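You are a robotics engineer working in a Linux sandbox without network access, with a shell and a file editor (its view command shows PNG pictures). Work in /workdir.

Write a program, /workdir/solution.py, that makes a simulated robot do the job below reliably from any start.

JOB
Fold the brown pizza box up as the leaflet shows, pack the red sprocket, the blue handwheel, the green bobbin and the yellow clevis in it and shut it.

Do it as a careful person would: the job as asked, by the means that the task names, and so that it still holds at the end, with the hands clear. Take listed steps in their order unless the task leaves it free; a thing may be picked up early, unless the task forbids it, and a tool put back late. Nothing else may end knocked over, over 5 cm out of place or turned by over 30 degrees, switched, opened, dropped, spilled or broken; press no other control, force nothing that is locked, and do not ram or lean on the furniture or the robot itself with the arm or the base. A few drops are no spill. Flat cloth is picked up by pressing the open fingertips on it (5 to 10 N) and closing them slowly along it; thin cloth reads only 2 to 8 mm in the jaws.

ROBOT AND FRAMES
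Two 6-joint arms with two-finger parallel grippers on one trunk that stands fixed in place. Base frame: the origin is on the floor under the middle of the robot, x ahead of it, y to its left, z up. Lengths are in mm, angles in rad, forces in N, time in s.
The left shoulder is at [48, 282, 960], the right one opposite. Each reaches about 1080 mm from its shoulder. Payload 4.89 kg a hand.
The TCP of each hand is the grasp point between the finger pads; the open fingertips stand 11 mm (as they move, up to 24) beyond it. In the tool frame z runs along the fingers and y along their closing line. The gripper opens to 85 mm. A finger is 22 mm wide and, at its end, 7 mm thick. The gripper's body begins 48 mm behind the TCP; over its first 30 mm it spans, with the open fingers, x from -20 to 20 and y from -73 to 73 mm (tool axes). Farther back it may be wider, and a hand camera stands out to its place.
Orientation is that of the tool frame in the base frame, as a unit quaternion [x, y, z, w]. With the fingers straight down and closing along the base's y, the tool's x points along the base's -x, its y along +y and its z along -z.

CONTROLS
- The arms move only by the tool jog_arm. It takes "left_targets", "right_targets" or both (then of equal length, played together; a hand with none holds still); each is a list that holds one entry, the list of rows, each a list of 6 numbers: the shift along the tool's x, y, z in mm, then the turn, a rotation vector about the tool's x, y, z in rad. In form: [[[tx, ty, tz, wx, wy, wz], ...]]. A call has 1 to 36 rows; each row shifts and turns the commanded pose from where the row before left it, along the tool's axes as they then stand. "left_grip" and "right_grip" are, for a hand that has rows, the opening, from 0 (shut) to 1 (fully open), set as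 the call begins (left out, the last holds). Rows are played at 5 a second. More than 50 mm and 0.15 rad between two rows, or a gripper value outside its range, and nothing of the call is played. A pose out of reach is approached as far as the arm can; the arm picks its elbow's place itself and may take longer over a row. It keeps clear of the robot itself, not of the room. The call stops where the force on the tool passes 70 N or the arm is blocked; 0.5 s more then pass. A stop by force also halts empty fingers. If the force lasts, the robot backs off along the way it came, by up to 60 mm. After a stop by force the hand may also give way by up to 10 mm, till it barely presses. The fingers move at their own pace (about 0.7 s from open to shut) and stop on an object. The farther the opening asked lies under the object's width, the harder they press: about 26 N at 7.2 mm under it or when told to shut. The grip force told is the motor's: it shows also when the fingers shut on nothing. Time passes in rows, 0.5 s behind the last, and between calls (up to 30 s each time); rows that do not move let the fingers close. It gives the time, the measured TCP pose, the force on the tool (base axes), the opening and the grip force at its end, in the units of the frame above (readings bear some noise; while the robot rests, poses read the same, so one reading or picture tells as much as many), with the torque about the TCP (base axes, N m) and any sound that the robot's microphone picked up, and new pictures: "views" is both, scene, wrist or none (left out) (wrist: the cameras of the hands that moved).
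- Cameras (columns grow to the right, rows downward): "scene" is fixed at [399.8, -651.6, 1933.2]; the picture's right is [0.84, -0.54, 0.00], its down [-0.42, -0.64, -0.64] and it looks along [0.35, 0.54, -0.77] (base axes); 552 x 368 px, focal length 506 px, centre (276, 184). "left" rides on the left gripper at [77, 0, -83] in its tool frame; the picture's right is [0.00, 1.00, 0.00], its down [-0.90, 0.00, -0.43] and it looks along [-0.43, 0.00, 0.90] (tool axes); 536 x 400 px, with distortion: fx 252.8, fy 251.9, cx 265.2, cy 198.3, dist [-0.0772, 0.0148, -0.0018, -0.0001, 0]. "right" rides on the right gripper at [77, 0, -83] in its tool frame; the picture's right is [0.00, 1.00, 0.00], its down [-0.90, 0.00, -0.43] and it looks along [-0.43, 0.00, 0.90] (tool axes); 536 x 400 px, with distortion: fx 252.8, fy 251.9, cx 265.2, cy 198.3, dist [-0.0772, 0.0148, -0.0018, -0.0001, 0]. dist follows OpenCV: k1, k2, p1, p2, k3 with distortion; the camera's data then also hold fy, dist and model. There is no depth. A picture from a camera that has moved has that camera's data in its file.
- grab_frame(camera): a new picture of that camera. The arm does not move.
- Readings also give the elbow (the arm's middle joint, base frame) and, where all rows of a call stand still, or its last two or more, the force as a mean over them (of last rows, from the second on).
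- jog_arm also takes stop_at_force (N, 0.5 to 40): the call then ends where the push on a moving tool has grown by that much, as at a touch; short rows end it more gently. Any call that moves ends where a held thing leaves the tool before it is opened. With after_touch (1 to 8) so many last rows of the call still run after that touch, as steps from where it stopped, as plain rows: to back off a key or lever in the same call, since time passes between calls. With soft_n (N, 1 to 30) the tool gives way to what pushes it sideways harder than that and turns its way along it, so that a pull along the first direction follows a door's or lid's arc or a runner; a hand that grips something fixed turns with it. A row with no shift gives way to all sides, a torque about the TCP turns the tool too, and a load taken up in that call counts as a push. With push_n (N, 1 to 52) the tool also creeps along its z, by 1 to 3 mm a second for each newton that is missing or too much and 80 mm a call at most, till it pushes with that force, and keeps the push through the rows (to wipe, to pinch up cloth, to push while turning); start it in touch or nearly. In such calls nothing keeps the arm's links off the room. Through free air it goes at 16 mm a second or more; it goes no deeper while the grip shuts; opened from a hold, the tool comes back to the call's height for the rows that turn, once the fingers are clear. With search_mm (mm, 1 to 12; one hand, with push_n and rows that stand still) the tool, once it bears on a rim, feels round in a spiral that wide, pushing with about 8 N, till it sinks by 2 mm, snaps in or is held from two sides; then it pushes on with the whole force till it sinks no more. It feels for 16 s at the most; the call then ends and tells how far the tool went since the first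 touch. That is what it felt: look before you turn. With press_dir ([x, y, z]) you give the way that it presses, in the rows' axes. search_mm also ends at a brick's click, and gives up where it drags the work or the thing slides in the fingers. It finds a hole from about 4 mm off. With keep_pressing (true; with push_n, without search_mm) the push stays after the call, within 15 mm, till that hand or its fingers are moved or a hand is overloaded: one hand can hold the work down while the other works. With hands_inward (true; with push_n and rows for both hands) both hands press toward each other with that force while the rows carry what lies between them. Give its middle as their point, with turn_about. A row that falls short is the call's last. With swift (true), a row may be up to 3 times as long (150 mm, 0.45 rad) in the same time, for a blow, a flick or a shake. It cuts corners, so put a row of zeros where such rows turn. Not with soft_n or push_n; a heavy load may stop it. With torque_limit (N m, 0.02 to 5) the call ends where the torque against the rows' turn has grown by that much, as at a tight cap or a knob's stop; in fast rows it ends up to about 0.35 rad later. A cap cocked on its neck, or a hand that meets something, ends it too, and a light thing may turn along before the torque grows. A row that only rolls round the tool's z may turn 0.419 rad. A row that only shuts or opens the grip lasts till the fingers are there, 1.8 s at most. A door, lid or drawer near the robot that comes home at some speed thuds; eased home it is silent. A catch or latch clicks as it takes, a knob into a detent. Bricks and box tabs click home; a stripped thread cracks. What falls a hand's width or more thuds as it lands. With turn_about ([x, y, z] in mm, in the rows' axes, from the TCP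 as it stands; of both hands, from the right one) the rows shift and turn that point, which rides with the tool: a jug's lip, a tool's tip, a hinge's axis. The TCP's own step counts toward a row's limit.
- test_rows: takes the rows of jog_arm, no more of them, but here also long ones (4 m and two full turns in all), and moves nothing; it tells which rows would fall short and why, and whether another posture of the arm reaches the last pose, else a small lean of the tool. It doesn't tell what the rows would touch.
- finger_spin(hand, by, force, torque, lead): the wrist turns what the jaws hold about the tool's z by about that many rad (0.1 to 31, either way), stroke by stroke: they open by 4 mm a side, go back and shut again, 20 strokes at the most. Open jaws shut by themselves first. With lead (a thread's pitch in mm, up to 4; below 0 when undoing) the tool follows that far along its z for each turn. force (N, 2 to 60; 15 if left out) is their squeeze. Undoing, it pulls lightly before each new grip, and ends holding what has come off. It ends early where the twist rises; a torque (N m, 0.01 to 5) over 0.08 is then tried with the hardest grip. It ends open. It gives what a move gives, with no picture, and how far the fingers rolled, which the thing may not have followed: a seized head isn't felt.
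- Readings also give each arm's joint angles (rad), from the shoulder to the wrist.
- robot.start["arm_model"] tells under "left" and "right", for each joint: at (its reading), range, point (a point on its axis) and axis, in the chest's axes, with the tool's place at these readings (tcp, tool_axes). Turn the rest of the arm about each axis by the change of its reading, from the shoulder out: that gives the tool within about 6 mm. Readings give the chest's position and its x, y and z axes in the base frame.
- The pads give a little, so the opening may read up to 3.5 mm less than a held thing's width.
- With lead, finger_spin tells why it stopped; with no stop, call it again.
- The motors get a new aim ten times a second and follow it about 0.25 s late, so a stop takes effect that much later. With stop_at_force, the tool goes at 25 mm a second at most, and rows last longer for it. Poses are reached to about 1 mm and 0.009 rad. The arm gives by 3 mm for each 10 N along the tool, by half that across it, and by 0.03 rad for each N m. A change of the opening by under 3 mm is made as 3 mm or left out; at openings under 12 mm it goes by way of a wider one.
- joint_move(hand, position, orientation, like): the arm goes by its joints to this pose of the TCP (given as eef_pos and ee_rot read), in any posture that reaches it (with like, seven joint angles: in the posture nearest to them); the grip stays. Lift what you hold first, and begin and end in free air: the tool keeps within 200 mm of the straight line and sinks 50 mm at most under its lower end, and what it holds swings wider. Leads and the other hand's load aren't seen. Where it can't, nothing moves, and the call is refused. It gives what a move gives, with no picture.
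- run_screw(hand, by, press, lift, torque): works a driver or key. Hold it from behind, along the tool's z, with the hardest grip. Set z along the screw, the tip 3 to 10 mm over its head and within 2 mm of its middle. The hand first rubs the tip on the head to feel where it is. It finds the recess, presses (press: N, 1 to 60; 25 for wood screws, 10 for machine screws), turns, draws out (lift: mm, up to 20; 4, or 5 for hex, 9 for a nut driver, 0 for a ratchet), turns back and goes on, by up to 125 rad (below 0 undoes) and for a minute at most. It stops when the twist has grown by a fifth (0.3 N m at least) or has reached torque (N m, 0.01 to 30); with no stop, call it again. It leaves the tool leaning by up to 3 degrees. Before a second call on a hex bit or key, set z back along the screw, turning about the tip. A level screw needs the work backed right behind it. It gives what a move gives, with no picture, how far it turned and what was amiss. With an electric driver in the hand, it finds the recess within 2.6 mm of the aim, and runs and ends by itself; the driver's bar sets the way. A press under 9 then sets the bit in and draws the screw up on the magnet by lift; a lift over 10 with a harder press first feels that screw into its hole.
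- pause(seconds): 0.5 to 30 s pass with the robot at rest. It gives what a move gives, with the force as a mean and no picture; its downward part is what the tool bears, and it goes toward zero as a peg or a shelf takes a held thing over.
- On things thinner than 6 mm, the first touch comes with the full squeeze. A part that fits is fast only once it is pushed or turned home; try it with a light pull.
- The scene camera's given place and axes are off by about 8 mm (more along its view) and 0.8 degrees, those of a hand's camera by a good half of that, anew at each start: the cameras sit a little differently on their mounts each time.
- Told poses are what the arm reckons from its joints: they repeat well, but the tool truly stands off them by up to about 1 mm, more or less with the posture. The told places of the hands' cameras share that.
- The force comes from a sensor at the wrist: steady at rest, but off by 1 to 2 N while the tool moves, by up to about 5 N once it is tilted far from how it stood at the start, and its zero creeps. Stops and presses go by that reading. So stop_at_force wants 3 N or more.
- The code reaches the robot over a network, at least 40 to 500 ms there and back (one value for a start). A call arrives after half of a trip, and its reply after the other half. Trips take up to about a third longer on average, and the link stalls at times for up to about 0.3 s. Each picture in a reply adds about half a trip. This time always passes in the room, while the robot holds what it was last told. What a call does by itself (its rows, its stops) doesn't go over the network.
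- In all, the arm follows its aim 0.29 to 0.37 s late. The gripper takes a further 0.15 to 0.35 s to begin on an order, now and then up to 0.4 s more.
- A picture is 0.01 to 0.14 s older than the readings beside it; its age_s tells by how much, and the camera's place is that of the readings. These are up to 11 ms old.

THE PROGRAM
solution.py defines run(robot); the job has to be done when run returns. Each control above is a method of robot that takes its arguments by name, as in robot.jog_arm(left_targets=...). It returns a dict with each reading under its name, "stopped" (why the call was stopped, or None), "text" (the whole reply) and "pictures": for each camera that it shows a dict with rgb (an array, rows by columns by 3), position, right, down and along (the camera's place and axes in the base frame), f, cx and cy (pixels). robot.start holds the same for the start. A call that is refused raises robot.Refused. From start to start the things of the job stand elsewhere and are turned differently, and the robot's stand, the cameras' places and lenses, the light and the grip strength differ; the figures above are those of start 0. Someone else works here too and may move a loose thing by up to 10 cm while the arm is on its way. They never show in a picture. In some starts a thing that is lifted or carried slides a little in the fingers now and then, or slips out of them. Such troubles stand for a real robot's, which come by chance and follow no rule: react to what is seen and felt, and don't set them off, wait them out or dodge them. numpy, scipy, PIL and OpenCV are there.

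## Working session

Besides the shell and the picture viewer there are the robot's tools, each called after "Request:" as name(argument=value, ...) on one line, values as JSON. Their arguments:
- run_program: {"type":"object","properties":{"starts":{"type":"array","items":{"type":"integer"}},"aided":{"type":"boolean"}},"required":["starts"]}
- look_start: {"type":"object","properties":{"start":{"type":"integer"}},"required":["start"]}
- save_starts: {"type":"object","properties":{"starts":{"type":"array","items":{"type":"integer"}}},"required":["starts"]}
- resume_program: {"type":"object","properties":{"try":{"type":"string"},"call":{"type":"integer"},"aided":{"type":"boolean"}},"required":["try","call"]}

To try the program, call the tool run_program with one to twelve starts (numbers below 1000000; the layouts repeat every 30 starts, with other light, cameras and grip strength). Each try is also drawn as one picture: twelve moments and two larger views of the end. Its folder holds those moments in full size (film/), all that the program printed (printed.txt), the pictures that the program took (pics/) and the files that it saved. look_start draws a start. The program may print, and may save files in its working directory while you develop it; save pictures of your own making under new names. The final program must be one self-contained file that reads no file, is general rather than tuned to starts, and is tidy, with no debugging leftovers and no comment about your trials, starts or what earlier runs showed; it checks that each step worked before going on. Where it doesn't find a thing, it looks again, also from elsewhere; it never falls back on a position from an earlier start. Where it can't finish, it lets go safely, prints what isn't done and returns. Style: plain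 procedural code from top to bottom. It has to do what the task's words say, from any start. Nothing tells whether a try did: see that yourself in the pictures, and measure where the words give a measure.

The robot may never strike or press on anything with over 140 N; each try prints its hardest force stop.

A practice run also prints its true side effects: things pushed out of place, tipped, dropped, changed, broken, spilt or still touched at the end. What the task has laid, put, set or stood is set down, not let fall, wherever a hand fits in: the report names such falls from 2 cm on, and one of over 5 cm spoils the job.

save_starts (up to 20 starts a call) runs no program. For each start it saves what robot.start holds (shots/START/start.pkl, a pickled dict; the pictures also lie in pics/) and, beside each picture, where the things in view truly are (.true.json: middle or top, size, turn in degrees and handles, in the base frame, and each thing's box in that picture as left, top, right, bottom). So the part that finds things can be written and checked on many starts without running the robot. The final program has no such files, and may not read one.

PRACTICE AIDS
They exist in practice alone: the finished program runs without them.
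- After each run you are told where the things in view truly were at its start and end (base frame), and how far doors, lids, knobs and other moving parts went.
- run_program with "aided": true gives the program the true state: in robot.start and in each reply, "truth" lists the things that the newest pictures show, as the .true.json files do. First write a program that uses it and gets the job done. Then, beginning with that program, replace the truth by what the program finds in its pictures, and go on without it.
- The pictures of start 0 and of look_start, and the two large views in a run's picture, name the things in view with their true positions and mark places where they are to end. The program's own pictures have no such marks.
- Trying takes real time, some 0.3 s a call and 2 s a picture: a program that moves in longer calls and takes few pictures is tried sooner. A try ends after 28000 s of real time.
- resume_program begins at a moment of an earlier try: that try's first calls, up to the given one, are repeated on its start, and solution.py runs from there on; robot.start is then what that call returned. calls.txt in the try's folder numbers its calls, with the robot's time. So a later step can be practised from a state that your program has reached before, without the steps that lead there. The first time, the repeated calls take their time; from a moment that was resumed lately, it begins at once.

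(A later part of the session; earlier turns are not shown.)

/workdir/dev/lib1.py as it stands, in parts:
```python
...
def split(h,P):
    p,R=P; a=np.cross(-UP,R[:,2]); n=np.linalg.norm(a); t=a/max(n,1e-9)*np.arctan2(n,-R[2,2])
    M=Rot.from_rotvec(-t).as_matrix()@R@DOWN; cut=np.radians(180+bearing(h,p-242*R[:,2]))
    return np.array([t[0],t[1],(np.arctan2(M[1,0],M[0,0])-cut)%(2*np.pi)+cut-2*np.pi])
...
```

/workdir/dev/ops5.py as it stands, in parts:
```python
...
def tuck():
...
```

View /tmp/packed.png

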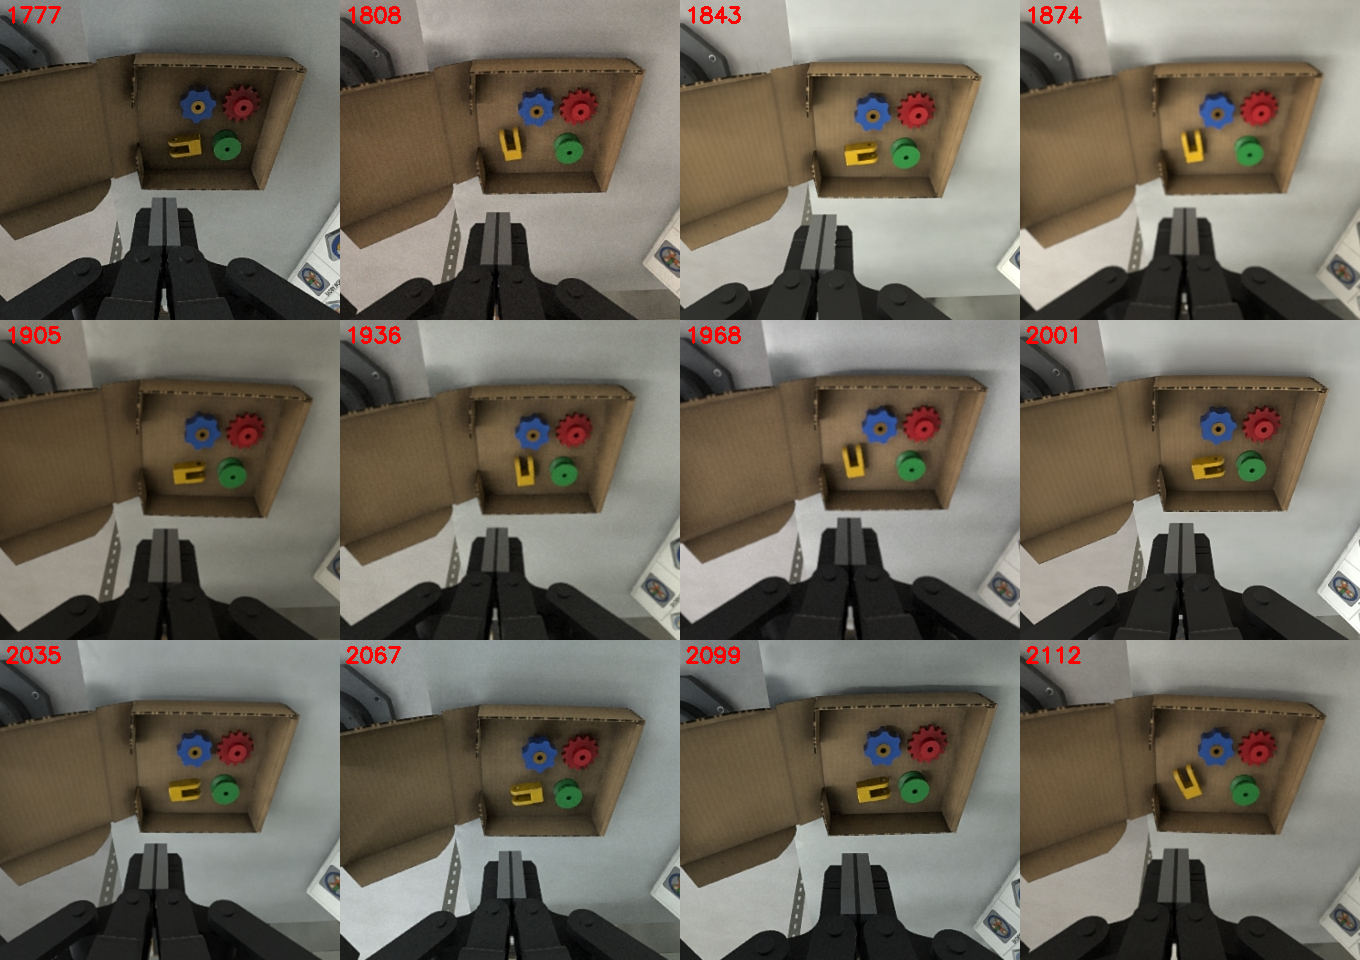

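View /tmp/end.png

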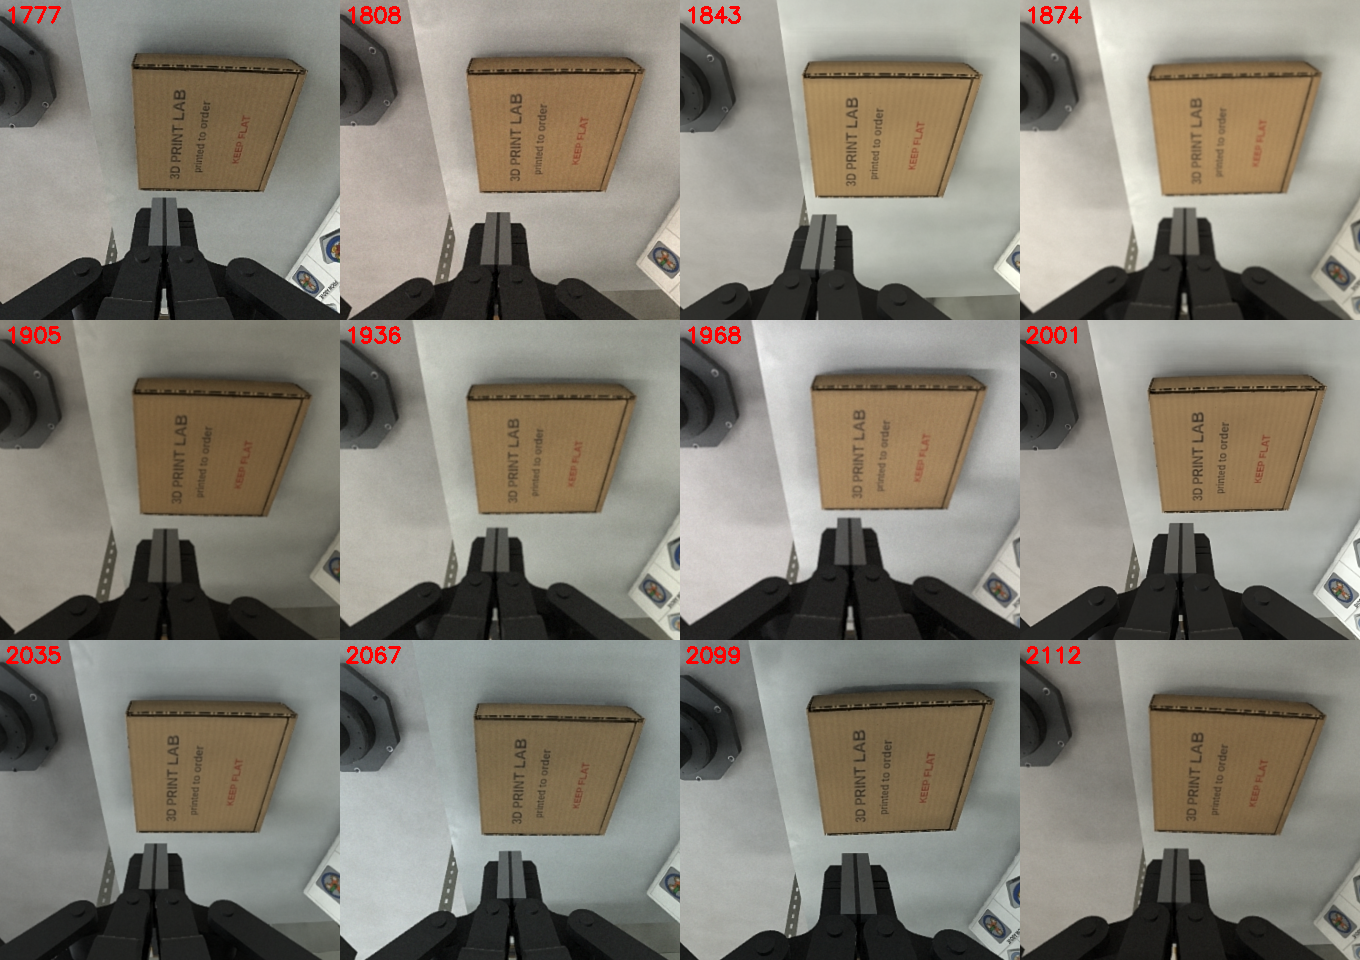

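```bash
cd /workdir; cat > /tmp/m2.py <<'E'
import glob, os, cv2, numpy as np
def num(f): return int(os.path.basename(f).split('_')[0])
rows=[]
for s in (1874,1905,2099):
    R=sorted(glob.glob(f'runs/060_start{s}/pics/*_right.png'), key=num)[-18:-3]
    t=[]
    for f in R:
        im=cv2.resize(cv2.imread(f),(268,200)); cv2.putText(im,f'{s} {num(f)}',(5,18),0,.55,(0,0,255),2); t.append(im)
    cv2.imwrite(f'/tmp/t{s}.png',np.vstack([np.hstack(t[i:i+5]) for i in range(0,15,5)]))
t=[]
for s in (1777,1808,2001,2112):
    L=sorted(glob.glob(f'runs/060_start{s}/pics/*_left.png'), key=num)[-4:]
    t.append(np.hstack([cv2.resize(cv2.imread(f)[20:300,100:460],(288,224)) for f in L]))
cv2.imwrite('/tmp/tuck.png',np.vstack(t))
E
python3 /tmp/m2.py; cmp solution.py runs/060_start2112/solution.py && echo same
```

```text
same
```

View /tmp/t1874.png

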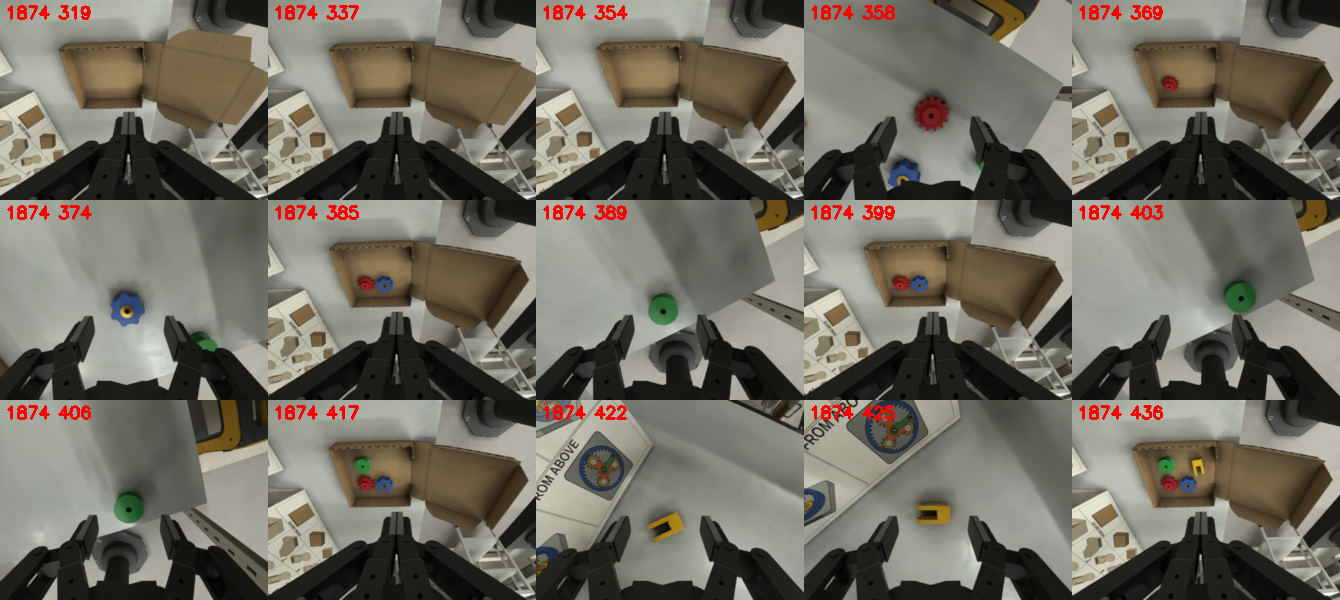

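View /tmp/t1905.png

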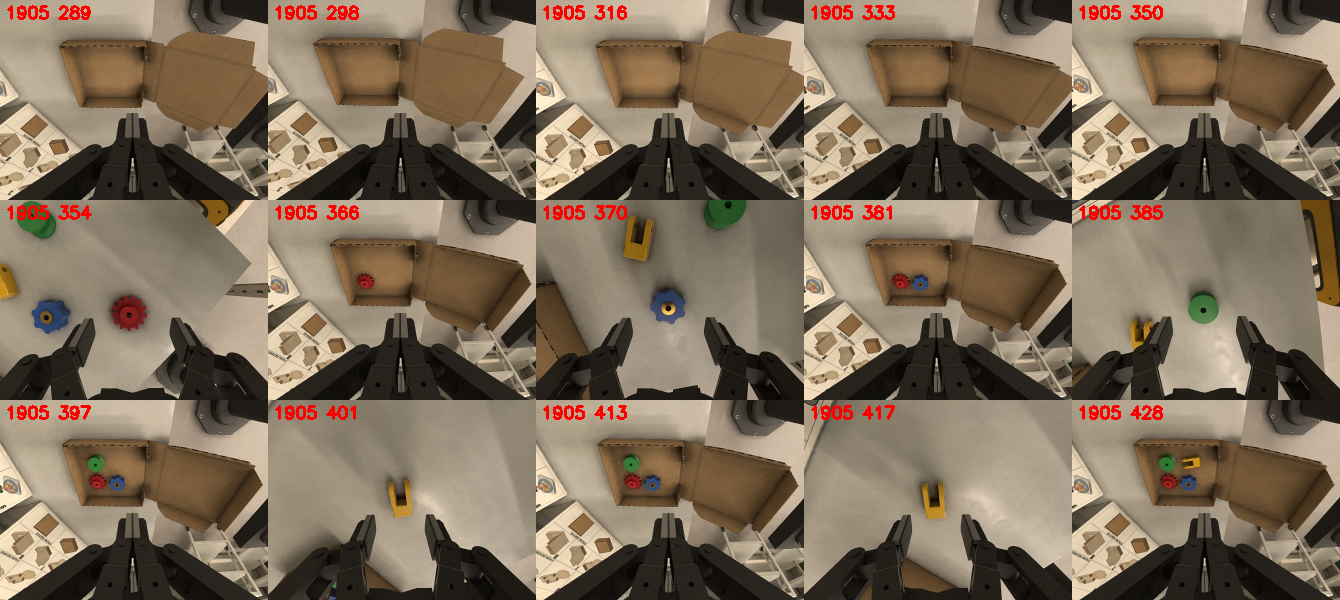

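View /tmp/t2099.png

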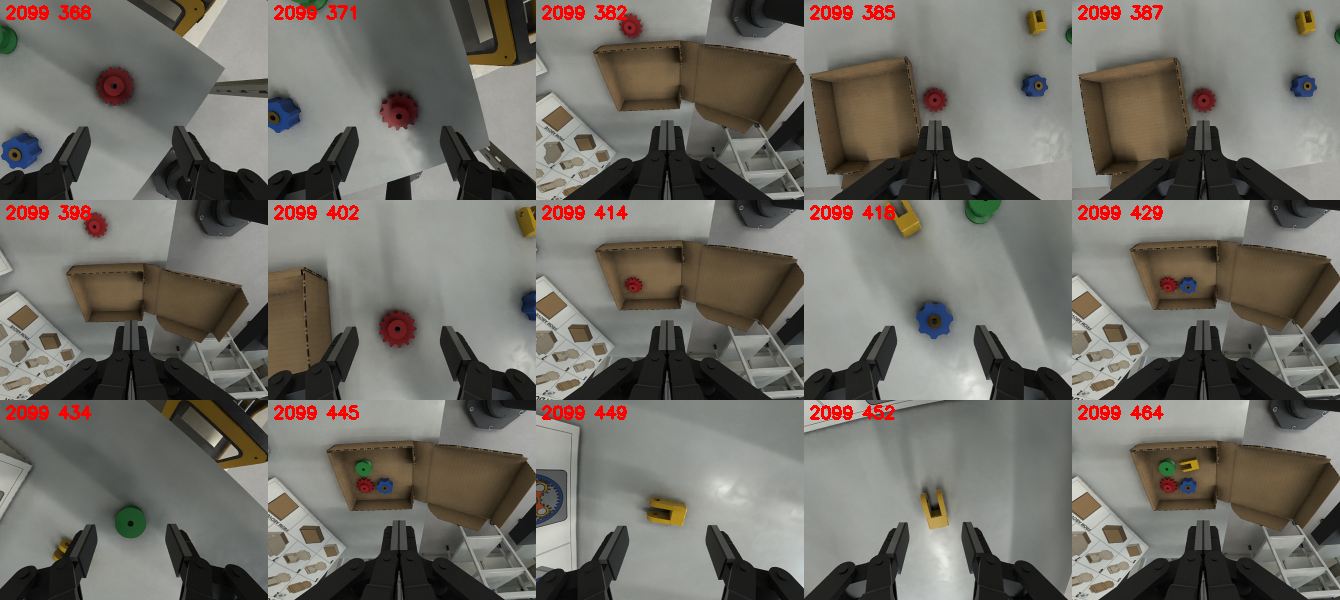

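View /tmp/tuck.png

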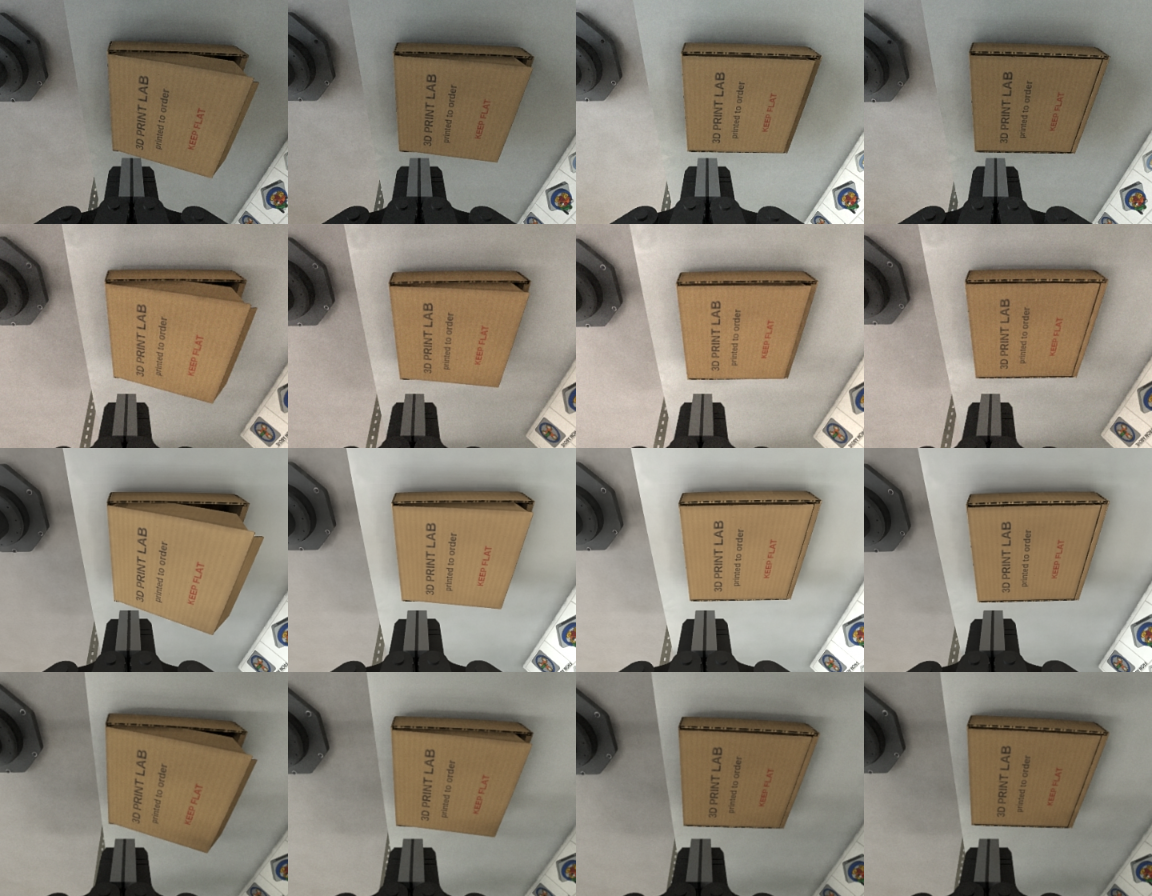

